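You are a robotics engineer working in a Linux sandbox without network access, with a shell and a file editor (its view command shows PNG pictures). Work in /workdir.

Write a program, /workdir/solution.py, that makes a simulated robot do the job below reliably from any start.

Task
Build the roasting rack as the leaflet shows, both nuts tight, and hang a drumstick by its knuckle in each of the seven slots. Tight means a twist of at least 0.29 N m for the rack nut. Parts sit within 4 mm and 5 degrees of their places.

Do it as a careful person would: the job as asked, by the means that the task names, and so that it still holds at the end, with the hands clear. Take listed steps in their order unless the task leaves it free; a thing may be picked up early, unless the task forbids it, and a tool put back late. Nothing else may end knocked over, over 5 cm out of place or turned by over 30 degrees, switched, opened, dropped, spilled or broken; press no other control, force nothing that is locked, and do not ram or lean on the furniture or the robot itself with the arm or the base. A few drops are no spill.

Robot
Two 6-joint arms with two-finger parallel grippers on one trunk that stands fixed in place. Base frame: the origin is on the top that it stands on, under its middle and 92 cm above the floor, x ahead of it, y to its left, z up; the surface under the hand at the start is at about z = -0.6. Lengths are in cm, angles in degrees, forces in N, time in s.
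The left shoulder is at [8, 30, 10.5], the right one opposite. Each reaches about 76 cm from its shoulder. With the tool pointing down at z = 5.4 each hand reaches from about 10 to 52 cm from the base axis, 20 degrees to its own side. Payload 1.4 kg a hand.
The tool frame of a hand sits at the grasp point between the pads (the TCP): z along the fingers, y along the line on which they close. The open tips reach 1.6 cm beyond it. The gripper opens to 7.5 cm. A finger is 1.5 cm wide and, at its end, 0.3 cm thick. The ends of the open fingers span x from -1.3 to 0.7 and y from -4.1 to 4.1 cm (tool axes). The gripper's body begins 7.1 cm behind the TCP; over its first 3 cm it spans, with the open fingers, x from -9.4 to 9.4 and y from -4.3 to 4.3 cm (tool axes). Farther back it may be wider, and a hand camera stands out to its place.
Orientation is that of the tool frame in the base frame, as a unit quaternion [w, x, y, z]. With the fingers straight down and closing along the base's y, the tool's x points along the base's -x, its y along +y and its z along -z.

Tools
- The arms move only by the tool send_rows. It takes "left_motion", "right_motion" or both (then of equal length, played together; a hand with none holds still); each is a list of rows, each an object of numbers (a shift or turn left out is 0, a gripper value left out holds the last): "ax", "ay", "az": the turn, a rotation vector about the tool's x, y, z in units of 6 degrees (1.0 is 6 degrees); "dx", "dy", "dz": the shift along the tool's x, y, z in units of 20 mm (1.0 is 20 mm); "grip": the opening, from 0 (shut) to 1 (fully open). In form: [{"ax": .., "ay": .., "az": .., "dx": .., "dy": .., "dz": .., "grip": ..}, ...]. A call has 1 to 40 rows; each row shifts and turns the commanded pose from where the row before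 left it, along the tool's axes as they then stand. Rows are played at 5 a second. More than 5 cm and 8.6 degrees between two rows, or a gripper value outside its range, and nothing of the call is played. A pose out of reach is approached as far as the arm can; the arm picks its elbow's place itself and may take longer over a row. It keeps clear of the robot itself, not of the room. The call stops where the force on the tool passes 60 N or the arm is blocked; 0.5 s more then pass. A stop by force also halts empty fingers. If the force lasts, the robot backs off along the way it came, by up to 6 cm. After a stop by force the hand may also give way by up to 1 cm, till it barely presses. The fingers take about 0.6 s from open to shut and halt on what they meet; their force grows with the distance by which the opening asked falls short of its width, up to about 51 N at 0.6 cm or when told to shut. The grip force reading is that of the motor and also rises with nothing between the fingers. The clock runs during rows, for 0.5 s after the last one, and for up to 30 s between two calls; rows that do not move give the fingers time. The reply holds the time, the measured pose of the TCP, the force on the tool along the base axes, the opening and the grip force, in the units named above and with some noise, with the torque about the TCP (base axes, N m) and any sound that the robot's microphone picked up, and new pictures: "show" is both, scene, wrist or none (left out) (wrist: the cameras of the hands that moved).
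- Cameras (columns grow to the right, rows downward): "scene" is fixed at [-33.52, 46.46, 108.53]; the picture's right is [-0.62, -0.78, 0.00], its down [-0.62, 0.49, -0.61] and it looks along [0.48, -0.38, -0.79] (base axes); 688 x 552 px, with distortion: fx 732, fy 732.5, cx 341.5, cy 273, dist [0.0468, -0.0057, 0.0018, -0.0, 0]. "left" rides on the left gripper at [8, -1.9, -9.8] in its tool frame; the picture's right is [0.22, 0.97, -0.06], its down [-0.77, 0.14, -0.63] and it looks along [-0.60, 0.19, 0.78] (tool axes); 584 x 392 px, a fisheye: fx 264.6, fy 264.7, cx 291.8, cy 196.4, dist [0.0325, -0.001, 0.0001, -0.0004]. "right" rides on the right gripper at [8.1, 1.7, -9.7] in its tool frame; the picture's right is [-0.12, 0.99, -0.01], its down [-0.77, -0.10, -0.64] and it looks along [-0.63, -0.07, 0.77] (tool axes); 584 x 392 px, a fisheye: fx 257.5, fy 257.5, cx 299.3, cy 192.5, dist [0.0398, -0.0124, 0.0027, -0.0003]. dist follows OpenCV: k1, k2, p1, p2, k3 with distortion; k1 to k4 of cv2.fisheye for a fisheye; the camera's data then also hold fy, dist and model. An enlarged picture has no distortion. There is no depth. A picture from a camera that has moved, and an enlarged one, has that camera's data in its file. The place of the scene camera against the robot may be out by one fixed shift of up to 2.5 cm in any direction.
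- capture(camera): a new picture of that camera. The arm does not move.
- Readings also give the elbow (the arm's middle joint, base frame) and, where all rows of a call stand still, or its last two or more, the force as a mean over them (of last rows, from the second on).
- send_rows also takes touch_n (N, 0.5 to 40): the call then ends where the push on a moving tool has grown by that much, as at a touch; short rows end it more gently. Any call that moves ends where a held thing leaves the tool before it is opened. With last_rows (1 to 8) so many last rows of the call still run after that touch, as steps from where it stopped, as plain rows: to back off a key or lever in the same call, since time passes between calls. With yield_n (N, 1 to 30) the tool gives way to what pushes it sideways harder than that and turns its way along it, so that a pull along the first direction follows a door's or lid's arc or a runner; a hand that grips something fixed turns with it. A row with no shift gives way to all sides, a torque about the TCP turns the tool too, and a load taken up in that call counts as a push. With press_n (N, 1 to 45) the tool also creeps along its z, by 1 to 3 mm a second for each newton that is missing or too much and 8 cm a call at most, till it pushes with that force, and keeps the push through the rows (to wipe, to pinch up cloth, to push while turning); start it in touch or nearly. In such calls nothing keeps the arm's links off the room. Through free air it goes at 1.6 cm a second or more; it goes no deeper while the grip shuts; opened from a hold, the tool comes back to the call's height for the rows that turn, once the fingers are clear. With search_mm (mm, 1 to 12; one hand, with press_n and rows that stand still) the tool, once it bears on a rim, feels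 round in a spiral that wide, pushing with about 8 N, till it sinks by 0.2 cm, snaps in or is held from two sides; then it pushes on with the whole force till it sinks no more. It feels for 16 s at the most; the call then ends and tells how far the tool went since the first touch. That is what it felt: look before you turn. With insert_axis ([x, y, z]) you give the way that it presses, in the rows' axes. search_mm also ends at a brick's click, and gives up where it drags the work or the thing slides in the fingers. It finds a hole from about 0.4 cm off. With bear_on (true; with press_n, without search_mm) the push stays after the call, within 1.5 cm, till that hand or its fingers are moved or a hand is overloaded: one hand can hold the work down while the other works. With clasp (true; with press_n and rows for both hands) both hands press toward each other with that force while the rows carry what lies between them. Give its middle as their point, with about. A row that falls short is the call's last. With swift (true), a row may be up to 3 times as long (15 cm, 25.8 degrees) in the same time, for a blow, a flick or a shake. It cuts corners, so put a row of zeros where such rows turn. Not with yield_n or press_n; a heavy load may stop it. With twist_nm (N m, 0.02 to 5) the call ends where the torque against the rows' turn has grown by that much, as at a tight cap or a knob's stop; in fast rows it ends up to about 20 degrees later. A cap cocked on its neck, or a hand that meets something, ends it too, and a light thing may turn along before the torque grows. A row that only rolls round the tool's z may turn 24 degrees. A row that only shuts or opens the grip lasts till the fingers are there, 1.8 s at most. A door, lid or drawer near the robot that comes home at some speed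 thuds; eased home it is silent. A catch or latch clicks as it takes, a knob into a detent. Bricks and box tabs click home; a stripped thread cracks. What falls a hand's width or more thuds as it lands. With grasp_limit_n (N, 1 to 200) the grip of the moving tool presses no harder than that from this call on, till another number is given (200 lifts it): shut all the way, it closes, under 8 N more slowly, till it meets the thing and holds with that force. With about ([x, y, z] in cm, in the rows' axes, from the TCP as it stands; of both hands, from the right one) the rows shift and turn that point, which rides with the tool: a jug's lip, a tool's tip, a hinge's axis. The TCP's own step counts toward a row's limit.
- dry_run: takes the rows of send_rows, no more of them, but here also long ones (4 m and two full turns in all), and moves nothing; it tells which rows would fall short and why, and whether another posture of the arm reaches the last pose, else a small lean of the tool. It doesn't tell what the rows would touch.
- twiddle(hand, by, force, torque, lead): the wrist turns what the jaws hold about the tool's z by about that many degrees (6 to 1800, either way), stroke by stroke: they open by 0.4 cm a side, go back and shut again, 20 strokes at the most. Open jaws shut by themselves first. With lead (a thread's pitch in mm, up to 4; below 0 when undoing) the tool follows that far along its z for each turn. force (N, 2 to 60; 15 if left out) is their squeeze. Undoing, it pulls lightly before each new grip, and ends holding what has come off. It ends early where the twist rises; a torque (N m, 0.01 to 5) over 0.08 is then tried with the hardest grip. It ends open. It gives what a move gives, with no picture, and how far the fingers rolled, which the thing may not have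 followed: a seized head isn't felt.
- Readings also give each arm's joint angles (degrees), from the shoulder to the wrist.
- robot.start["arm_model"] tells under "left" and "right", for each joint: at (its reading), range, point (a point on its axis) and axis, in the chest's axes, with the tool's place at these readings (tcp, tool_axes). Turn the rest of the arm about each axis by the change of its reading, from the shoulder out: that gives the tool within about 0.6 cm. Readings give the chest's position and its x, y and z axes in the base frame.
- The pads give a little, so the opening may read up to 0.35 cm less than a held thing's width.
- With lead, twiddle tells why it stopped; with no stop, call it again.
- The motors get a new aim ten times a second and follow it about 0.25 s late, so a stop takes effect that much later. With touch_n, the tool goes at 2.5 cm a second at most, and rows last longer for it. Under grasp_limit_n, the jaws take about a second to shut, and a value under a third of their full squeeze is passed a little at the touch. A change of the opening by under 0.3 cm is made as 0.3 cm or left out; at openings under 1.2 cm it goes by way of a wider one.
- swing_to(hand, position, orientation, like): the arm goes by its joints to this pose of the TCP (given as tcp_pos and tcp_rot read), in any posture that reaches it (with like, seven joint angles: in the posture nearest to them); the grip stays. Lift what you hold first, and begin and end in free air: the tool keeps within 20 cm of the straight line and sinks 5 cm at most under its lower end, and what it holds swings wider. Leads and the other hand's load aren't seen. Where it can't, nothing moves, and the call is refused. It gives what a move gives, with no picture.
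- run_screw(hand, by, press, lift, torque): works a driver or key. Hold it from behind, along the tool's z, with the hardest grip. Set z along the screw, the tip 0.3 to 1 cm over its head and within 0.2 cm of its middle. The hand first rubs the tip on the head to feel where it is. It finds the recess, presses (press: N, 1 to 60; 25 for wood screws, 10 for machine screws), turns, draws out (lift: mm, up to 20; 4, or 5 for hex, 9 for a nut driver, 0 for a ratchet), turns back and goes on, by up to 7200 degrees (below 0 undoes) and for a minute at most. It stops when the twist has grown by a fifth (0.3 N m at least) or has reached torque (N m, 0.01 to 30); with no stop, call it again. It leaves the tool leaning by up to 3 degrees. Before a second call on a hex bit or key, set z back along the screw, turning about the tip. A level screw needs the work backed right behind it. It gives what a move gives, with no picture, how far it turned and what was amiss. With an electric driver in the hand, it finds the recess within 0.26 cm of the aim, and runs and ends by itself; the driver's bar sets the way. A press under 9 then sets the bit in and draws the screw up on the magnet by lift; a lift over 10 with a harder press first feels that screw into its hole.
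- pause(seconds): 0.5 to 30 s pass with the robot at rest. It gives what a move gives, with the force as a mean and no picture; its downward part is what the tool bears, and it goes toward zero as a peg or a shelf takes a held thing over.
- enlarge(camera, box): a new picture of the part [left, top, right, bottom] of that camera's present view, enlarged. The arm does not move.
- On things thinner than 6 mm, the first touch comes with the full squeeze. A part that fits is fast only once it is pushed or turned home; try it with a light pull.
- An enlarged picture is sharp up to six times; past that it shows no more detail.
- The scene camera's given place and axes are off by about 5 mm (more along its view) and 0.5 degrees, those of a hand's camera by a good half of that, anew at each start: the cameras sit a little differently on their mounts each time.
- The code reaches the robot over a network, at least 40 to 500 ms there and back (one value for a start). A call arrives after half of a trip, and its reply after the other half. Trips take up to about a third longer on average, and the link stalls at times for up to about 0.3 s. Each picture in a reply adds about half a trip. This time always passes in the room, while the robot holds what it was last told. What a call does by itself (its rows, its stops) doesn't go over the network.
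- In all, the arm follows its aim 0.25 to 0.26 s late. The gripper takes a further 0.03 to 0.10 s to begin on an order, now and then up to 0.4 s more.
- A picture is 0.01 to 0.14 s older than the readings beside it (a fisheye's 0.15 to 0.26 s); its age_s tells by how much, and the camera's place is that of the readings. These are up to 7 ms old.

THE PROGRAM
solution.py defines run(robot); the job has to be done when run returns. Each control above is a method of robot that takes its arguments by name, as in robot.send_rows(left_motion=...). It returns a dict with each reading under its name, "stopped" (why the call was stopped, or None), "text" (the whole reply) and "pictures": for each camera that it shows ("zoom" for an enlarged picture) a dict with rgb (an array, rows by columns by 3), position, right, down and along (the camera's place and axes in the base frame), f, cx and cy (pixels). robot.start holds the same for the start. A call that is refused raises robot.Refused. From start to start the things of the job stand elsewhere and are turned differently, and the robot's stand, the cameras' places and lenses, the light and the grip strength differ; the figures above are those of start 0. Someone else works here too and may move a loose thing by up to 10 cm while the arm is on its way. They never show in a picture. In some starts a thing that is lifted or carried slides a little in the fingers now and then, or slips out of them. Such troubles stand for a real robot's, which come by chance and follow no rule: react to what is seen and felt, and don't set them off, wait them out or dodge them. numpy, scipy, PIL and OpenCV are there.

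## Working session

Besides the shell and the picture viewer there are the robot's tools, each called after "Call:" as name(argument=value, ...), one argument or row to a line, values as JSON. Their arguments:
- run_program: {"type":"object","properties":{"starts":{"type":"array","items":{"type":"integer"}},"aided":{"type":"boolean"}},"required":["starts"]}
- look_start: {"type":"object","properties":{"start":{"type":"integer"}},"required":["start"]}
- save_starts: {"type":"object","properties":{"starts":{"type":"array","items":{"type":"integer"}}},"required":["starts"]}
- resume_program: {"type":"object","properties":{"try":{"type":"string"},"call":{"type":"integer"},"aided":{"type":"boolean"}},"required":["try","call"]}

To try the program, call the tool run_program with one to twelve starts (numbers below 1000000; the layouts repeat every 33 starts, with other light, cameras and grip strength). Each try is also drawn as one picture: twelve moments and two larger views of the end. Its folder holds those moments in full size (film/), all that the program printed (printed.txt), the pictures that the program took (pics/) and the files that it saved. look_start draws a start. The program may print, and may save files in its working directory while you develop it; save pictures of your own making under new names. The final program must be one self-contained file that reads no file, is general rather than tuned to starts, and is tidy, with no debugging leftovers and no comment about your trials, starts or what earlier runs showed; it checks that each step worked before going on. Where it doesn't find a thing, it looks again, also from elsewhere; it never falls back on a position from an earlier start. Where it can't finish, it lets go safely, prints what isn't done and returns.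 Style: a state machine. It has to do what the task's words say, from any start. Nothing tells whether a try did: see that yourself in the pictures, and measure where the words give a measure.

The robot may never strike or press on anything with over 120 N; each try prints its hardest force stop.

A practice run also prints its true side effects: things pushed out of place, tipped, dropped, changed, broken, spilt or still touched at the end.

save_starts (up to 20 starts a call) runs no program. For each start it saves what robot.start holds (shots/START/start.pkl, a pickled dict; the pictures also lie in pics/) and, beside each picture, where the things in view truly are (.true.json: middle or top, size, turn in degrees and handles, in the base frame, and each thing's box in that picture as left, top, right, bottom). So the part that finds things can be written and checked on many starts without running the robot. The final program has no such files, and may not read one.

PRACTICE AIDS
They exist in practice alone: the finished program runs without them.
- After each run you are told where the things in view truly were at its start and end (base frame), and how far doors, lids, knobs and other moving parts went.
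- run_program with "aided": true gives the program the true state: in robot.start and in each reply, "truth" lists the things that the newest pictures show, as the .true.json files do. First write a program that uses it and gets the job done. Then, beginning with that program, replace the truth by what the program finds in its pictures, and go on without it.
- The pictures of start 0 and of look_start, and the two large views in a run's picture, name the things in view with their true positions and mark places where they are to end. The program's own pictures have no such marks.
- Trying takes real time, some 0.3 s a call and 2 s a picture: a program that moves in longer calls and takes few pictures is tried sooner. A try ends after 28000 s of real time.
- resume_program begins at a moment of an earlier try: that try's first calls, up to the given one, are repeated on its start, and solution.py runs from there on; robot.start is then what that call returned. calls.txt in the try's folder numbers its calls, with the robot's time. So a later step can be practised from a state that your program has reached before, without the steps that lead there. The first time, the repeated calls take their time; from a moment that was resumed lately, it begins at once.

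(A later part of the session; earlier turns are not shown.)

```bash
cd /workdir && wc -l src/*.py && cat b.sh
```

```text
   191 src/arm.py
   313 src/cam.py
    21 src/cam0.py
    45 src/dv.py
    36 src/e1.py
    27 src/e10.py
    54 src/e11.py
    18 src/e12.py
    54 src/e13.py
    23 src/e14.py
    43 src/e2.py
    34 src/e3.py
    41 src/e4.py
    29 src/e5.py
    26 src/e6.py
    31 src/e7.py
    11 src/e8.py
    37 src/e9.py
   110 src/find.py
   188 src/fit.py
    24 src/h1.py
   730 src/job.py
   129 src/kin.py
   168 src/plan.py
    19 src/rec.py
   198 src/room.py
  2600 total
#!/bin/bash
# b.sh [resume_run call [stop_state [hookfile]]]
cd /workdir; (for f in kin cam fit find arm room plan job rec dv $4; do cat src/$f.py; done; echo "RESUME,OFFSET,STOP='$1',${2:-0},'$3'") > solution.py; python -c "import ast;ast.parse(open('/workdir/solution.py').read())"; python -m pyflakes solution.py 2>/dev/null | head
```

```bash
cd /workdir && cat src/job.py | sed -n 1,420p
```

```text
# ----------------------------------------------------------------- handling
SQUEEZE, EMPTY = {"post": 200, "rail": 200, "nut": 25, "drumstick": 2}, 0.5
RAIL_TOP, STUD_TOP = SOCKET_FLOOR + POST_SHOULDER + RAIL_THICKNESS, SOCKET_FLOOR + POST_LENGTH
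# How far a part may be from where it is thought to be: as it lies, in the fingers, and in the rack.
LYING = {"post": (0.25, 0.25, 0.02, 0.1, 0.1, 8), "rail": (0.25, 0.25, 0.03, 0.1, 0.1, 1), "nut": (0.25, 0.25, 0.02, 0, 0, 0),
         "drumstick": (0.25, 0.25, 0.05, 0.5, 0.5, 3)}
HELD = {"post": (0.06, 0.04, 0.06, 0.3, 0.7, 0.3), "rail": (0.1, 0.05, 0.1, 0.5, 2, 0.5), "nut": (0.08, 0.05, 0.08, 0.5, 2, 0.5),
        "drumstick": (0.15, 0.05, 0.15, 2, 7, 2), "knuckle": (0.06, 0.03, 0.06, 0.5, 1, 0.5)}
BUILT = {"tray": (0.2, 0.2, 0.01, 0, 0, 0.7), "post": (0.15, 0.15, 0.1, 0.5, 0.5, 1), "rail": (0.25, 0.25, 0.02, 0.4, 0.4, 1),
         "nut": (0.15, 0.15, 0.06, 0, 0, 0), "drumstick": (0.2, 0.2, 0.03, 1, 1, 0)}


class Lost(Trouble):
    def __init__(self, part):
        super().__init__(f"the {part.kind} is not where it was")
        self.part = part


class Awkward(Trouble):
    """A part lies so that no hand can do the next step with it."""


class Hands:
    """Looking at, taking and setting down parts."""

    def __init__(self, robot):
        self.calibration = Calibration(robot.start)
        self.arms = [Arm(robot, hand, self.calibration) for hand in SIDE]
        self.room = Room(self.arms)
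        self.tray = self.rail = self.scale = None
        self.missing = []

    def holder(self):
        return next((arm for arm in self.arms if arm.load), None)

    def park(self, arm):
        if norm(arm.rest - arm.aim) > 1:
            arm.sweep(self.room.route(arm, arm.rest))

    def travel(self, arm, q):
        self.park(self.room.other(arm))
        arm.sweep(self.room.route(arm, q))

    def go_to(self, arm, target):
        self.travel(arm, arm.nearest(target[None])[0])

    def inspect(self, points, side, reach, margin):
        """A wide and an enlarged picture of some points, from about that side, by the hand that can take them best."""
        target = np.reshape(points, (-1, 3)).mean(0)
        choices = [c for arm in self.arms for c in self.room.viewpoints(arm, target, side, reach)]
        if not choices:
            return []
        _, arm, q = min(choices, key=lambda c: c[0])
        self.travel(arm, q)
        return [arm.glance(), arm.look(points, margin)]

    def move_rack(self, change):
        for part in self.room.parts:
            if part.seat is not None:
                part.T = change @ part.T

    def track(self, part, views, spread, centre=None, outline=None):
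        """Find a part anew near its place; with the tray or the fitted rail, the whole rack goes along."""
        frame = pose(p=part.corners().mean(0) if centre is None else centre)
        if part is self.rail:
            covers = [p.corners() for p in self.room.fitted("nut") + self.room.fitted("drumstick")]
            views = [view.without(covers) for view in views]
        fit = refit(OUTLINES[outline] if outline else part.outline(), views, part.T, part.scale, frame, spread)
        if fit.support < 0.6:
            raise Lost(part)
        if part.seat == 0:
            level = [pose(turn(Z, heading(T[:3, 0])), T[:3, 3] * (1, 1, 0)) for T in (fit.T, part.T)]
            self.move_rack(level[0] @ inv(level[1]))
        part.T = fit.T

    def grips(self, arm, part):
        """Whether the fingers stand as far apart as the part is wide; a drumstick's shank has no one width."""
        by_shank = part.kind == "drumstick" and norm(apply(arm.grasped, KNUCKLE_MIDDLE * Z) - 0.7 * Z) > 1.8
        return arm.opening > EMPTY if by_shank else -0.35 < arm.opening - WIDTHS[part.kind] * self.scale < 0.3

    def check_hold(self, arm, views, outline=None):
        """Find the hand's load anew in its pictures, and rule out what it hides there; tells whether it shows well."""
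        part, tool, outline = arm.load, arm.tool(), outline or arm.load.kind
        frame = tool @ pose(p=0.7 * Z)
        if outline == "drumstick":
            swings = frame @ pose(turn(Y, range(-66, 67, 22))) @ inv(frame) @ dangle(tool, arm.grasped)
            fits = [Fit(OUTLINES[outline], views, T, self.scale, frame, HELD[outline]) for T in swings]
            fit = max(fits, key=lambda f: (f.merit - 0.2) * f.pieces)
            show(fit, fit.guess)
        else:
            guess = tool @ (arm.hold if outline == "knuckle" else arm.grasped)
            fit = refit(OUTLINES[outline], views, guess, self.scale, frame, HELD[outline], (5, 1, 5, 1, 5, 1))
        clear = fit.support > 0.45
        if not (self.grips(arm, part) and (clear or part.kind == "drumstick")):
            raise Trouble(f"the {part.kind} is not in the fingers as it should be")
        if clear or outline == "drumstick":
            arm.hold = inv(tool) @ fit.T
        part.T = tool @ arm.hold
        for view in views:
            view.hide(part.corners())
        return clear

    def seize(self, plan):
        """Look at the part from close by and take hold of it; the pads centre it and draw it square."""
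        arm, part, spread = plan.arm, plan.part, LYING[plan.part.kind]
        P('fetch', part.kind, part.T[:3, 3], arm.hand, float(plan.merit), 'z', (part.T @ plan.grasp)[:3, 2])
        arm.grip(SPANS[part.kind] * self.scale)
        self.go_to(arm, before(part, part.T @ plan.grasp))
        expected = part.points()
        self.track(part, [arm.look(part.corners(), 3)], spread)
        if norm(part.points() - expected).max() > 1.2:
            raise Trouble(f"the {part.kind} has moved")
        if part.kind == "rail":
            arm.slide(shifted(part.T @ plan.grasp, 1.7 * Z))
            self.track(part, [arm.glance()], spread)
            arm.creep(shifted(part.T @ plan.grasp, 1.7 * Z))
        elif norm(part.points() - expected).max() > 0.4:
            arm.slide(before(part, part.T @ plan.grasp))
        arm.slide(part.T @ plan.grasp, 0.7)
        arm.creep(part.T @ plan.grasp)
        P('miss', (inv(part.T @ plan.grasp) @ arm.tool())[:3, 3], arm.force, 'sag', arm.sag)
        arm.grip(0, SQUEEZE[part.kind])
        for _ in range(3):
            if part.kind == "drumstick" and arm.grip_force > 4.5:
                P('again', arm.grip_force)
                arm.grip(arm.opening + 0.8, 6)
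                arm.grip(0, SQUEEZE[part.kind])
        P('open', arm.opening - WIDTHS[part.kind] * self.scale, arm.grip_force)
        off = inv(arm.tool()) @ part.T @ plan.grasp
        arm.hold = arm.grasped = pose(turn(turn_of(off) * Y), off[:3, 3] * (1, 0, 1)) @ inv(plan.grasp)
        if not self.grips(arm, part):
            raise Trouble(f"the fingers have missed the {part.kind}")
        arm.load, arm.lift, part.home = part, arm.tool()[None], part.T if part.home is None else part.home

    def fetch(self, plan):
        """Take a part and lift it; a drumstick is raised about its thick end."""
        self.seize(plan)
        arm, part, rises = plan.arm, plan.part, np.outer(np.arange(0, 4.3, 0.6), Z)
        if part.kind == "drumstick":
            arc = np.linspace(min(math.asin(max(part.T[2, 2], 0)), 1.0), 1.05, 11)
            radius = norm(apply(arm.hold, -8.4 * self.scale * Z) - 0.7 * Z)
            rises = radius * (np.outer(np.cos(arc), unit(part.T[:3, 2] * (1, 1, 0))) + np.outer(np.sin(arc), Z))
            rises = np.vstack([rises, rises[-1] + np.outer(np.arange(1, 6), Z * self.scale)]) - rises[0]
        arm.lift = shifted(arm.tool(), rises)
        arm.follow(arm.lift[1:], give=60)

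    def let_go(self, arm):
        """Take the push off, open the fingers and draw back."""
        part, gently = arm.load, arm.load.kind == "drumstick"
        arm.send([arm.q])
        part.T = arm.tool() @ arm.hold
        arm.grip((3.6 if gently else SPANS[part.kind]) * self.scale, 5 if gently else 200)
        arm.load = None
        arm.slide(before(part, arm.tool()), 0.7, give=40)

    def put_back(self, arm):
        part = arm.load
        self.go_to(arm, arm.lift[-1])
        arm.follow(arm.lift[::-1], give=60)
        self.let_go(arm)
        self.lose(part)

    def lose(self, part):
        if part in self.room.parts:
            self.room.parts.remove(part)
            self.missing.append(part)
            part.seat, part.turns, part.twists = 0 if part is self.tray else None, 0, []

    def enter(self, arm, sight, points, press):
        """Press the load on a rim and feel round till it sinks; sight() looks and gives the pose in which they meet."""
        def aim(height):
            return shifted(rim_pose, height * Z) @ inv(arm.hold)

        def misses():
            return apply(arm.tool() @ arm.hold, points) - apply(rim_pose, points)

        for _ in range(4):
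            rim_pose = sight()
            arm.slide(aim(0.6), 0.4)
            for _ in range(3):
                arm.creep(aim(0.4), apply(arm.hold, points), 0.06)
                rim_pose = sight()
                P('above', misses().ravel(), 'sag', arm.sag)
                if norm(misses()[:, :2]).max() < 0.1:
                    break
            arm.slide(aim(-press), 0.2)
            P('below', misses().ravel(), arm.force)
            for radius in (0.25, 0.4, 0.55, 0.7):
                if misses()[:, 2].max() > -0.55 * press:
                    arm.circle(aim(-press), radius)
                    P('circled', misses().ravel(), arm.force)
            if misses()[:, 2].max() < -0.55 * press:
                return
            arm.grasped = shifted(arm.grasped, -max(misses()[:, 2].min() + 0.1, 0) * arm.tool()[2, :3])
            arm.slide(aim(2), 0.5, give=40)
        raise Trouble(f"the {arm.load.kind} does not go in")


# ------------------------------------------------------------------ the job
# Angles of the right arm from which its camera looks over the counter; the left arm mirrors them.
SURVEY = np.array([(3, -8, 82, 84, 0, 0), (22, -12, 84, 86, -25, 60), (8, -5, 79, 86, 20, -100), (20, -12, 88, 76, 0, 20),
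                   (30, 0, 74, 86, -25, 110), (38, 5, 69, 86, 25, -50), (48, 15, 59, 76, -10, 30), (55, -5, 83, 82, -30, -20),
                   (50, 12, 62, 86, 10, -112), (65, 12, 64, 86, -25, 85)], float)
COUNTS = {"rail": 1, "drumstick": 7, "post": 2, "nut": 2}
SINKING_PER_TURN, FREE_TURNS = 0.085, 4.5
MOST_TROUBLES, MOST_SEARCHES = 30, 6


class Job(Hands):
    """The state machine: each state is a method that returns the name of the next one."""

    def __init__(self, robot):
        super().__init__(robot)
        self.mirages, self.troubles = [], []
        self.part, self.checked, self.searches, self.refusal = None, False, 0, robot.Refused

    def run(self):
        state = "rise"
        while state:
            P('STATE', state); self.state = state; checkpoint(state, self)
            try:
                state = getattr(self, state)()
            except (Trouble, self.refusal) as trouble:
                print(f"{state}: {trouble}")
                P('TROUBLE', state, trouble)
                self.troubles.append(trouble)
                state = "recover" if len(self.troubles) < MOST_TROUBLES else "finish"

    # Finding the parts
    def rise(self):
        """Lift the hands to where their cameras can look over the counter."""
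        shares = np.arange(1, 11) / 10
        self.arms[0].grip(1.1)
        for arm in self.arms:
            T = arm.tool()
            pitches = turn(unit(np.cross(T[:3, 3] - foot(arm.hand), Z)), 35 * shares)
            arm.send(arm.nearest(pose(pitches @ T[:3, :3], T[:3, 3] + np.outer(shares, Z) * (25 - T[2, 3]))))
            arm.grip(1.1)
            arm.sweep([self.outlooks(arm)[0]])
        return "survey"

    @staticmethod
    def outlooks(arm):
        return SURVEY * np.where([1, 0, 0, 0, 1, 1], -SIDE[arm.hand], 1)

    def scan(self):
        views = []
        for arm in self.arms[::-1]:
            for q in self.outlooks(arm) + self.room.random.normal(0, 3 * min(self.searches, 2), SURVEY.shape) * (1, 0, 0, 0, 0, 0):
                arm.sweep([q])
                views.append(arm.picture(*WIDE))
            arm.sweep([self.outlooks(arm)[0]])
        return views

    def survey(self):
        """Calibrate the arms on the counter, and find the parts and the tall things around them."""
        views = self.calibration.learn(self.scan())
        self.views = views
        tray = max(find_tray(views), key=lambda f: f.merit, default=None)
        if tray is None or tray.support < 0.7:
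            self.searches += 1
            return "survey" if self.searches < 3 else "finish"
        self.scale, self.tray = tray.scale, Part("tray", tray.T, tray.scale)
        self.tray.seat = 0
        self.room.parts.append(self.tray)
        self.missing = [Part(kind, self.tray.at(0, 14, 0), self.scale) for kind, count in COUNTS.items() for _ in range(count)]
        self.rail = self.missing[0]
        for arm in self.arms:
            arm.rest[0] = SIDE[arm.hand] * np.clip(1.5 * (SIDE[arm.hand] * tray.T[1, 3] - 6), 0, 40)
        self.adopt(views, "rail")
        self.adopt(views, "drumstick")
        self.room.chart(views)
        self.room.fence()
        views += self.look_round(self.tray.at(0, 14, 6)[:3, 3], 32)
        self.adopt(views, "post")
        self.adopt(views, "nut")
        return "choose"

    def look_round(self, centre, reach):
        sides = turn(Z, self.room.random.uniform(0, 120) + np.arange(3) * 120) @ (0.6, 0, 1)
        return [view for side in sides for view in self.inspect(centre, side, reach, 17)]

    def adopt(self, views, kind, fallen=False):
        """Give the missing parts of a kind the best of the free places at which the views show one."""
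        def credit(fit):
            return fit.merit - 0.1 * sum(norm(fit.T[:3, 3] - place) < 1.5 for place in self.mirages)

        wanted = [p for p in self.missing if p.kind == kind]
        if kind == "tray":
            fits = [f for f in find_tray(views) if abs(f.scale / self.scale - 1) < 0.015 and norm((f.T - self.tray.T)[:3, 3]) < 12]
        else:
            fits = find(views, kind, self.scale, COUNTS[kind] + 5, fallen)
        for fit in sorted(fits, key=credit, reverse=True):
            P('cand', kind, fit.T[:3, 3], fit.T[:3, 2], float(fit.merit), fit.support)
            if wanted and fit.support > 0.55 and credit(fit) > 0.25 and (kind == "tray" or self.room.overlap(wanted[0], fit.T) < 0.45):
                part = wanted.pop(0)
                if kind == "tray":
                    self.move_rack(fit.T @ inv(part.T))
                part.T = fit.T
                self.missing.remove(part)
                self.room.parts.append(part)
                P('adopt', kind, fit.T[:3, 3], fit.T[:3, 2], float(fit.merit), fit.support)
        self.room.fence()

    def search(self):
        """Look for a missing part: where it was last, then at ever other places round the tray."""
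        part, self.searches = self.missing[0], self.searches + 1
        if self.searches > MOST_SEARCHES:
            return "finish"
        places = [self.tray.at(*spot, 0) for spot in ((22, 6), (-22, 6), (0, 14), (0, -8))]
        places = [part.T, *sorted(places, key=lambda T: norm((T - part.T)[:2, 3])), part.T]
        self.adopt(self.look_round(places[self.searches - 1][:3, 3] * (1, 1, 0) + 3 * Z, 32), part.kind, True)
        if part not in self.missing:
            self.searches = 0
        return "choose"

    def choose(self):
        """The leaflet's next step."""
        if self.missing:
            return "search"
        if self.room.loose("post"):
            return "stand_post"
        if self.room.loose("rail"):
            return "lay_rail"
        if not all(nut.tight() for nut in self.room.all("nut")):
            return "fit_nut"
        if self.room.loose("drumstick"):
            return "hang_drumstick"
        if not self.checked:
            return "check"
        return "reseat_drumstick" if self.askew() else "finish"

    def candidates(self, kind):
        """The arms and parts among which to choose: just the one that is held, if there is one."""
        if self.holder() and self.holder().load.kind != kind:
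            self.put_back(self.holder())
        if self.holder():
            return [(self.holder(), self.holder().load)]
        return [(arm, part) for arm in self.arms for part in self.room.loose(kind)]

    def free_seats(self, kind, seats):
        return [seat for seat in seats if seat not in [p.seat for p in self.room.all(kind)]]

    def take(self, plans):
        """Settle on the best of these plans and get its part into the hand, unless it is in the rack."""
        plan = max(plans, key=lambda p: p.merit)
        self.part, self.checked = plan.part, False
        if plan.merit < HOPELESS:
            self.mirages.append(plan.part.T[:3, 3])
            raise Awkward(f"no hand can move the {plan.part.kind}")
        if not plan.arm.load and plan.part.seat is None:
            self.fetch(plan)
        return plan.arm, plan.part, plan.goal

    def shift(self, part, stops, worth=0.0):
        """Carry a loose part to one of these poses, from which it can be taken better."""
        arm, _, stop = self.take(plan_carry(self.room, arm, part, stops, 4, worth=worth) for arm in self.arms)
        part.shifts += 1
        P('shift', stops[stop][:3, 3], stops[stop][:3, 2])
        if part.kind == "drumstick":
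            arm.lift = stops[stop] @ inv(arm.lift[0] @ arm.hold) @ arm.lift
            self.put_back(arm)
            return
        self.go_to(arm, shifted(stops[stop], 4 * Z) @ inv(arm.hold))
        self.check_hold(arm, [arm.glance()])
        arm.slide(shifted(stops[stop], -0.3 * Z) @ inv(arm.hold), 0.5)
        self.let_go(arm)
        if part is self.rail:
            self.track(part, [arm.glance()], (0.25, 0.25, 0.1, 1, 1, 1))
        else:
            self.lose(part)

    def turn_round(self, part, stops, goals, merit):
        """Shift a part to a stop from which its goals can be reached with more than this merit; tells whether there is one."""
        stops = self.room.vacant(part, stops, [self.tray] * (part is self.rail))
        onward = np.array([max(plan_carry(self.room, arm, part, goals, 4, T).merit for arm in self.arms) for T in stops])
        better = onward > max(merit + 0.2, HOPELESS)
        stops, worth = stops[better], np.minimum(onward[better], 0.5) - 0.03 * norm((stops[better] - self.tray.T)[:, :2, 3])
        if not len(stops) or max(plan_carry(self.room, arm, part, stops, 4).merit for arm in self.arms) < max(merit, HOPELESS):
            return False
        self.shift(part, stops, worth)
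        return True

    def move_part(self):
        """Carry an awkward nut or drumstick to where one of its kind was taken from; a nut gets a quarter turn toward upright."""
        part = self.part
        stops = np.array([p.home for p in self.room.all(part.kind) if p.home is not None] + [part.T])
        if part.kind == "nut":
            stops = spun(part, turn(Y, 90 * (part.T[2, 2] < -0.5)), [*stops[:-1, :3, 3], footing(part)])
        stops = self.room.vacant(part, stops)
        if not len(stops):
            raise Trouble(f"there is no room for the {part.kind}")
        self.shift(part, stops, np.minimum(norm(stops[:, :3, 3] - part.T[:3, 3]) / 5, 1))
        return "choose"

    # Building the rack
    def stand_post(self):
        tray, depth = self.tray, SOCKET_TOP - SOCKET_FLOOR
        xs, yaws = combinations(self.free_seats("post", (-SOCKET_X, SOCKET_X)), range(0, 360, 90))
        seats = pose(turn(Z, yaws), (np.outer(xs, X) + SOCKET_FLOOR * Z) * self.scale)
        plan = max((plan_carry(self.room, arm, post, tray.T @ seats, 5) for arm, post in self.candidates("post")), key=lambda p: p.merit)
        if plan.merit < -0.3 and not self.holder() and plan.part.shifts < 4:
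            stops = spun(plan.part, plan.part.T[:3, :3], [footing(plan.part), tray.at(0, 0, TRAY_FLOOR)[:3, 3]])
            if self.turn_round(plan.part, stops, tray.T @ seats, plan.merit):
                return "choose"
        arm, post, seat = self.take([plan])

        def over_floor(height):
            return shifted(tray.T @ seats[seat], height * self.scale * Z)

        def short():
            return (arm.tool() @ arm.hold - over_floor(0))[2, 3]

        def sight():
            mouth = over_floor(depth)[:3, 3]
            views = [arm.glance(), arm.look([mouth, (arm.tool() @ arm.hold)[:3, 3]], 2.5)]
            self.check_hold(arm, views)
            self.track(tray, views, BUILT["tray"], mouth)
```

```bash
cd /workdir && cat src/job.py | sed -n 420,730p
```

```text
            self.track(tray, views, BUILT["tray"], mouth)
            return over_floor(depth)

        self.go_to(arm, over_floor(depth + 2.5) @ inv(arm.hold))
        self.enter(arm, sight, [(0, 0, 0)], 1.1)
        arm.slide(over_floor(-1.1) @ inv(arm.hold), 0.4)
        if short() > 0.3:
            arm.circle(over_floor(short() - 1.3) @ inv(arm.hold), 0.3)
            arm.slide(over_floor(-1.1) @ inv(arm.hold), 0.4)
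        P('home', (inv(over_floor(0)) @ arm.tool() @ arm.hold)[:3, 3], arm.force)
        left = short()
        if left > depth / 2:
            raise Trouble("the post does not go home")
        post.seat = xs[seat]
        self.let_go(arm)
        post.T = over_floor(0)
        self.track(post, [arm.look(post.points())], BUILT["post"], post.T[:3, 3])
        return "check" if left > 0.35 else "choose"

    def lay_rail(self):
        """Lay the rail on the studs with its four slots to the front, if need be by way of a rest across the tray."""
        tray, holes = self.tray, np.outer((-SOCKET_X, SOCKET_X), X * self.scale)
        goals = tray.at(0, 0, RAIL_TOP)[None]
        plan = max((plan_carry(self.room, arm, rail, goals, 3.5) for arm, rail in self.candidates("rail")), key=lambda p: p.merit)
        P('rail merit', float(plan.merit))
        if plan.merit < 0.1 and not self.holder() and self.rail.shifts < 4:
            yaw, x, along = combinations([*range(45, 136, 15), *range(-135, -44, 15)], (-3, 0, 3), (-3, 0, 3))
            stops = tray.at(0, 0, TRAY_RIM + RAIL_THICKNESS) @ pose(turn(Z, yaw), np.outer(x, X)) @ pose(p=np.outer(along, X))
            if self.turn_round(self.rail, stops, goals, plan.merit):
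                return "choose"
        arm, rail, _ = self.take([plan])

        def sight():
            views = [arm.glance(), arm.look(apply(arm.tool() @ arm.hold, holes), 3)]
            self.check_hold(arm, views)
            self.track(tray, views, BUILT["tray"], outline="frame")
            return tray.at(0, 0, STUD_TOP + RAIL_THICKNESS)

        self.go_to(arm, tray.at(0, 0, STUD_TOP + 2.3) @ inv(arm.hold))
        self.enter(arm, sight, holes, 0.9)
        arm.slide(tray.at(0, 0, RAIL_TOP - 0.5) @ inv(arm.hold), 0.3)
        P('home', (apply(arm.tool() @ arm.hold, holes) - apply(tray.at(0, 0, RAIL_TOP), holes)).ravel(), arm.force)
        self.let_go(arm)
        rail.T = tray.at(0, 0, RAIL_TOP)
        self.track(rail, [arm.look(rail.points())], (0.2, 0.2, 0.1, 1, 1, 1))
        P('rail', (inv(tray.T) @ rail.T)[:3, 3] / self.scale, turn_of(inv(tray.T) @ rail.T))
        if norm(apply(rail.T, holes) - apply(tray.at(0, 0, RAIL_TOP), holes)).max() > 0.7:
            raise Trouble("the rail is not on both studs")
        rail.seat, rail.T = 0, tray.at(0, 0, RAIL_TOP)
        return "choose"

    def fit_nut(self):
        loose = self.candidates("nut")
        begun = [(arm, nut) for arm in self.arms for nut in self.room.fitted("nut") if not nut.tight()]
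        x = begun[0][1].seat if begun else self.free_seats("nut", (SOCKET_X, -SOCKET_X))[0]
        arm, nut, (grasp, high, low) = self.take(plan_nut(self.room, arm, nut, self.rail.at(x, 0, 0), lean)
                                                 for arm, nut in begun or loose for lean in range(5, 36, 5))
        P('stroke', high, low, grasp[0, 2])
        high, low = heading(self.rail.T[:3, 0]) + (high, low)
        if arm.load:
            self.start_nut(arm, next(p for p in self.room.all("post") if p.seat == x), high, low)
        else:
            arm.grip(SPANS["nut"] * self.scale)
            self.go_to(arm, before(nut, self.round_nut(nut, low) @ grasp))
            self.track(nut, [arm.glance(), arm.look(nut.points(), 3)], BUILT["nut"])
            arm.slide(self.round_nut(nut, low) @ grasp, 0.7)
        self.screw(arm, nut, grasp, high, low)
        arm.grip(SPANS["nut"] * self.scale)
        arm.slide(before(nut, arm.tool()), give=40)
        return "check"

    def start_nut(self, arm, post, high, low):
        """Measure the stud from two sides, set the nut on it and give it a first turn."""
        nut, views = arm.load, []
        arm.hold = arm.grasped = arm.grasped @ pose(turn(Z, heading(inv(arm.grasped)[:3, 1]) - 90))

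        def on_stud(yaw, height=0.0):
            return pose(turn(Z, yaw), post.at(0, 0, POST_LENGTH)[:3, 3] + height * Z)

        def look():
            views.extend([arm.glance(), arm.look(on_stud(0, 1.2)[:3, 3], 3.2)])
            self.check_hold(arm, views[-2:])

        def sight():
            look()
            if nut.T[2, 3] > on_stud(0, 1.2)[2, 3]:
                self.track(post, views[-1:], (0.15, 0.15, 0.01, 0, 0, 0), outline="stud")
            return on_stud(high)

        for yaw in (max(high - 90, low), high):
            self.go_to(arm, on_stud(yaw, 1.9) @ inv(arm.hold))
            look()
        self.track(self.rail, views, BUILT["rail"], on_stud(0)[:3, 3])
        post.T = self.rail.at(post.seat, 0, SOCKET_FLOOR - RAIL_TOP)
        self.track(post, views[1::2], (0.12, 0.12, 0.05, 0, 0, 0), outline="stud")
        self.enter(arm, sight, [(0, 0, 0)], 0.8)
        arm.follow(on_stud(np.linspace(high, low, 20), -0.9) @ inv(arm.hold))
        nut.seat, nut.T, nut.turns, arm.load = post.seat, on_stud(0, -0.6), (high - low) / 360, None

    def round_nut(self, nut, yaw, press=0.0):
        """Frames on a fitted nut's axis, a little above the rail."""
        return pose(turn(Z, yaw), (*nut.T[:2, 3], self.rail.at(nut.seat, 0, 0.4)[2, 3] - press))

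    def screw(self, arm, nut, grasp, high, low):
        """Run a nut down stroke by stroke: lightly and fast at first, then with a firm grip, feeling the twist."""
        yaws = np.linspace(high, low, 2 + int((high - low) / 15))
        for _ in range(int(12 * 360 / (high - low))):
            arm.grip(SPANS["nut"] * self.scale)
            arm.follow(self.round_nut(nut, yaws[-2::-1]) @ grasp, swift=True)
            nut.T[2, 3] = self.rail.at(nut.seat, 0, max(0.6 - SINKING_PER_TURN * nut.turns, 0))[2, 3]
            self.track(nut, [arm.glance(), arm.look(nut.points(), 3)], BUILT["nut"])
            arm.creep(self.round_nut(nut, high) @ grasp, within=0.12)
            firm = nut.turns > FREE_TURNS * self.scale
            arm.grip(0, 200 if firm else 12)
            if not self.grips(arm, nut):
                raise Trouble("the fingers have missed the nut")
            nut.turns += (high - low) / 360
            if firm:
                self.wrench(arm, nut, grasp, high, low)
            else:
                arm.follow(self.round_nut(nut, yaws[1:], 0.4) @ grasp, swift=True)
                arm.idle_twists.append(arm.torque[2])
                P('fast', arm.opening, arm.force, arm.torque)
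            if nut.tight():
                return
        raise Trouble("the nut does not get tight")

    def wrench(self, arm, nut, grasp, yaw, low):
        """One firm stroke that bears down on the rack; it ends where the twist is enough or grows no more."""
        twists, press = [0.0, 0.0], 2 + 0.7 * min(len(nut.twists), 2)
        arm.slide(self.round_nut(nut, yaw, press) @ grasp, 0.5)
        while yaw > low:
            yaw = max(yaw - np.interp(twists[-1], (0.05, 0.1, 0.3), (24, 10, 3)), low)
            arm.follow([self.round_nut(nut, yaw, press) @ grasp] * 2, swift=True)
            twists.append(arm.torque[2] - np.median(arm.idle_twists[-30:]))
            if max(twists) < 0.06:
                arm.idle_twists.append(arm.torque[2])
            steady = np.convolve(twists, (0.5, 0.5), "valid")
            if steady[-1] > TWIST_AIM or steady.max() > 0.2 and steady[-3:].max() < steady[:-3].max(initial=0) + 0.02:
                break
        P('wrench', float(nut.turns), np.array(twists[2:]), float(np.median(arm.idle_twists[-30:])), arm.opening, arm.force)
        nut.twists += [steady.max()] * int(steady.max() > 0.2)
        arm.send([arm.q])

    # Hanging the drumsticks
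    def hang_drumstick(self):
        rail, slots, arm = self.rail, self.free_seats("drumstick", SLOTS), self.holder()
        if arm:
            slot = max((s for s in slots if s[1] == slots[0][1]), key=lambda s: hanging_ways(self.room, arm, rail, s)[2].max())
        else:
            arm, _, slot = self.take(plan_drumsticks(self.room, rail, slots))
        tool, views = self.bring_upright(arm, slot)
        self.track(rail, views, BUILT["rail"], knuckle_spot(rail, slot, 0, 0))
        arm.slide(self.over_slot(arm, tool, slot, *HANGING_WAY[1]), 0.7)
        self.track(rail, self.sight_drumstick(arm, slot, "knuckle")[0], BUILT["rail"], knuckle_spot(rail, slot, 0, 0))
        arm.creep(self.over_slot(arm, tool, slot, *HANGING_WAY[1]))
        lowest = max(-0.05 - lowest_tip(inv(rail.T) @ self.over_slot(arm, tool, slot, 0, 0)), 0) / self.scale
        arm.slide(self.over_slot(arm, tool, slot, 0, min(lowest + 0.7, HANGING_WAY[1][1])), 0.4)
        self.set_down_knuckle(arm, tool, slot, lowest)
        return "choose"

    def bring_upright(self, arm, slot):
        """Bring the drumstick, hanging straight, before its slot. Where it sticks at a slant that the hand cannot
        make up for, the hand leans so far that the drumstick's weight turns it between the pads."""
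        lag = 0
        for _ in range(9):
            views, clear = self.sight_drumstick(arm, slot, "drumstick")
            straight = lean_of(arm.hold[:3, 2])
            slant = abs(straight - lean_of(arm.tool()[2, :3]))
            if clear and slant < 3.5 and norm((self.over_slot(arm, arm.tool(), slot, *HANGING_WAY[0]) - arm.tool())[:3, 3]) < 1.5:
                return leaning(heading(arm.tool()[:3, 1]) - 90, straight, np.zeros(3), 0.0), views
            lag = max(lag, slant)
            yaw, lean, merit = hanging_ways(self.room, arm, self.rail, slot)
            k = np.argmax(merit - abs(lean - straight) / 150 - 0.35 * (abs(lean - straight) > 3) + self.room.whim(arm.load, len(merit)) / 3)
            P('upright', float(straight), 'slant', float(slant), 'way', float(yaw[k]), lean[k], float(merit[k]), arm.grip_force)
            if abs(lean[k] - straight) > 3:
                self.lean_over(arm, lean[k] + math.copysign(lag, lean[k] - straight))
                lag = 0
            else:
                arm.squeeze = 5
                self.go_to(arm, self.over_slot(arm, leaning(yaw[k], straight, np.zeros(3), 0.0), slot, *HANGING_WAY[0]))
        raise Trouble("the drumstick does not hang straight")

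    def lean_over(self, arm, lean):
        """Go to the nearest pose in free air in which the hand leans so far."""
        for spread in (0.3, 0.6, 1, 1, 1.5, 1.5):
            tool, aside = arm.tool(), self.room.random.normal(0, spread, (1000, 4))
            q, _ = self.room.roomy(arm, leaning(heading(tool[:3, 1]) - 90 + 120 * aside[:, 3], lean, tool[:3, 3] + 15 * aside[:, :3], TIP))
            if len(q):
                return self.travel(arm, q[effort(q, arm.aim).argmin()])
        raise Trouble("there is no room to lean the hand")

    def over_slot(self, arm, tool, slot, out, up):
        """The pose, turned like this tool, that puts the held knuckle so far out of its slot and above the rail.
        It allows for the knuckle's slipping toward the camera's side as the fingers open."""
        spot = knuckle_spot(self.rail, slot, out - 0.2 * slot[1] * tool[:3, 0] @ self.rail.T[:3, 1], up)
        return shifted(tool, spot - apply(tool @ arm.hold, KNUCKLE_MIDDLE * self.scale * Z))

    def sight_drumstick(self, arm, slot, outline):
        views = [arm.glance(), arm.look((arm.tool() @ arm.hold)[:3, 3] - Z, 4)]
        clear = self.check_hold(arm, views, outline)
        P('held', arm.opening, 'axis', arm.load.T[:3, 2], apply(arm.hold, KNUCKLE_MIDDLE * self.scale * Z), 'at', apply(inv(self.rail.T), arm.load.T[:3, 3]) / self.scale - (slot[0], 0, 0))
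        return views, clear

    def set_down_knuckle(self, arm, tool, slot, up):
        part, target = arm.load, self.over_slot(arm, tool, slot, 0, up)
        arm.slide(target, 0.3)
        arm.creep(target, within=0.15, tries=2)
        self.sight_drumstick(arm, slot, "knuckle")
        if norm((self.over_slot(arm, arm.tool(), slot, 0, up) - arm.tool())[:3, 3] * (1, 1, 0.6)) > 0.5:
            arm.slide(self.over_slot(arm, tool, slot, *HANGING_WAY[0]), 0.5)
            raise Trouble("the drumstick does not go into its slot")
        part.seat = slot
        self.let_go(arm)
        part.T = self.place_of(part)
        self.track(part, [arm.look(part.T[:3, 3], 4)], BUILT["drumstick"])
        P('hung', slot, apply(inv(self.rail.T), part.T[:3, 3]) / self.scale - (slot[0], 0, 0))

    def place_of(self, drumstick):
        return self.rail.at(drumstick.seat[0], drumstick.seat[1] * HANGING_PLACE, 0)

    def askew(self):
        """The hanging drumsticks that have crept toward their slots' mouths."""
        return [p for p in self.room.fitted("drumstick") if (inv(self.place_of(p)) @ p.T)[1, 3] * p.seat[1] > 0.32 + 0.05 * p.failures]

    def reseat_drumstick(self):
        part, plans = self.askew()[0], []
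        for arm in self.arms:
            yaw, lean, merit = hanging_ways(self.room, arm, self.rail, part.seat, [part])
            k = (merit + self.room.whim(part, len(merit))).argmax()
            pick = leaning(yaw[k], lean[k], part.at(0, 0, KNUCKLE_MIDDLE)[:3, 3], tip_depth(0.45, lean[k]))
            plans.append(Plan(merit[k], arm, part, inv(part.T) @ pick, part.seat))
        arm, _, slot = self.take(plans)
        self.seize(plans[self.arms.index(arm)])
        part.seat, part.failures = None, part.failures + 1
        self.set_down_knuckle(arm, arm.tool(), slot, 0.05)
        return "choose"

    # Checking, recovering and ending
    def check(self):
        """Look over the rack from several sides, and find each of its topmost parts anew."""
        topped = self.rail.seat is not None
        base, height = (self.rail, RAIL_TOP) if topped else (self.tray, RAIL_TOP / 2)
        views = [view for x in (-9, 9) for side in (-0.6 * X, 0.2 * X)
                 for view in self.inspect(self.tray.at(x, 0, height)[:3, 3], Z + side, 22, 9)]
        try:
            self.track(base, views, BUILT[base.kind])
        except Lost:
            self.lose(self.tray if self.room.fitted("nut") else base)
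            return "choose"
        for part in self.room.fitted("nut") + self.room.fitted("drumstick") if topped else self.room.fitted("post"):
            try:
                self.track(part, best_views(views, part.corners()), np.maximum(BUILT[part.kind], (0, 0, 0.2, 0, 0, 0)))
            except Lost:
                self.lose(part)
            P('seen', part.kind, part.seat, (inv(base.T) @ part.T)[:3, 3] / self.scale)
            if part.kind == "post" and part.T[2, 3] > SOCKET_FLOOR + 0.3:
                part.seat = None
            if part.tight() and (inv(base.T) @ part.T)[2, 3] > 0.3:
                part.twists = []
                raise Trouble("a nut is stuck above the rail")
        self.checked = True
        return "choose"

    def recover(self):
        """Note what is lost, open empty hands, draw up from what they are close to, and put back what will not go in."""
        if self.tray is None:
            return "survey" if len(self.troubles) < 3 else "finish"
        lost = getattr(self.troubles[-1], "part", None)
        if lost and lost.seat is None:
            self.mirages.append(lost.T[:3, 3])
            self.lose(lost)
        if self.part:
            self.part.failures += 1
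        for arm in self.arms:
            if arm.load:
                arm.wait(4)
                if arm.opening < EMPTY:
                    arm.load.T = arm.tool()
                    self.lose(arm.load)
                    arm.load = None
            if not arm.load and arm.span == 0:
                arm.grip(min(arm.opening + 1.6, FULL_OPENING))
            if self.room.clearance(arm, arm.q[None]) < 2 and not (arm.load and arm.load.kind == "drumstick"):
                with contextlib.suppress(Trouble):
                    arm.slide(shifted(arm.tool(), 4 * Z), 0.7, give=60)
        arm = self.holder()
        if arm and (arm.load.failures % 3 == 2 or not self.grips(arm, arm.load)):
            self.put_back(arm)
        elif not arm and self.part and self.part.seat is None and self.part.failures % 3 == 2:
            self.lose(self.part)
        elif not arm and isinstance(self.troubles[-1], Awkward) and self.part in self.room.loose("nut") + self.room.loose("drumstick"):
            return "move_part"
        return "check" if lost and lost.seat is not None else "choose"

    def finish(self):
        """Set down what is still held, take the hands clear and tell what isn't done."""
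        for arm in self.arms:
            with contextlib.suppress(Trouble):
                if arm.load:
                    self.put_back(arm)
                if self.tray:
                    self.park(arm)
        placed = collections.Counter(p.kind for p in self.room.parts if p.seat is not None and (p.kind != "nut" or p.tight()))
        left = [f"{count - placed[kind]} of {count} {kind}(s)" for kind, count in COUNTS.items() if placed[kind] < count]
        left += ["the last check"] * (not left and (not self.checked or bool(self.missing or self.askew())))
        print("Not done: " + ", ".join(left) if left else "Done: the rack is built and loaded.")


def run(robot):
    Job(robot).run()
```

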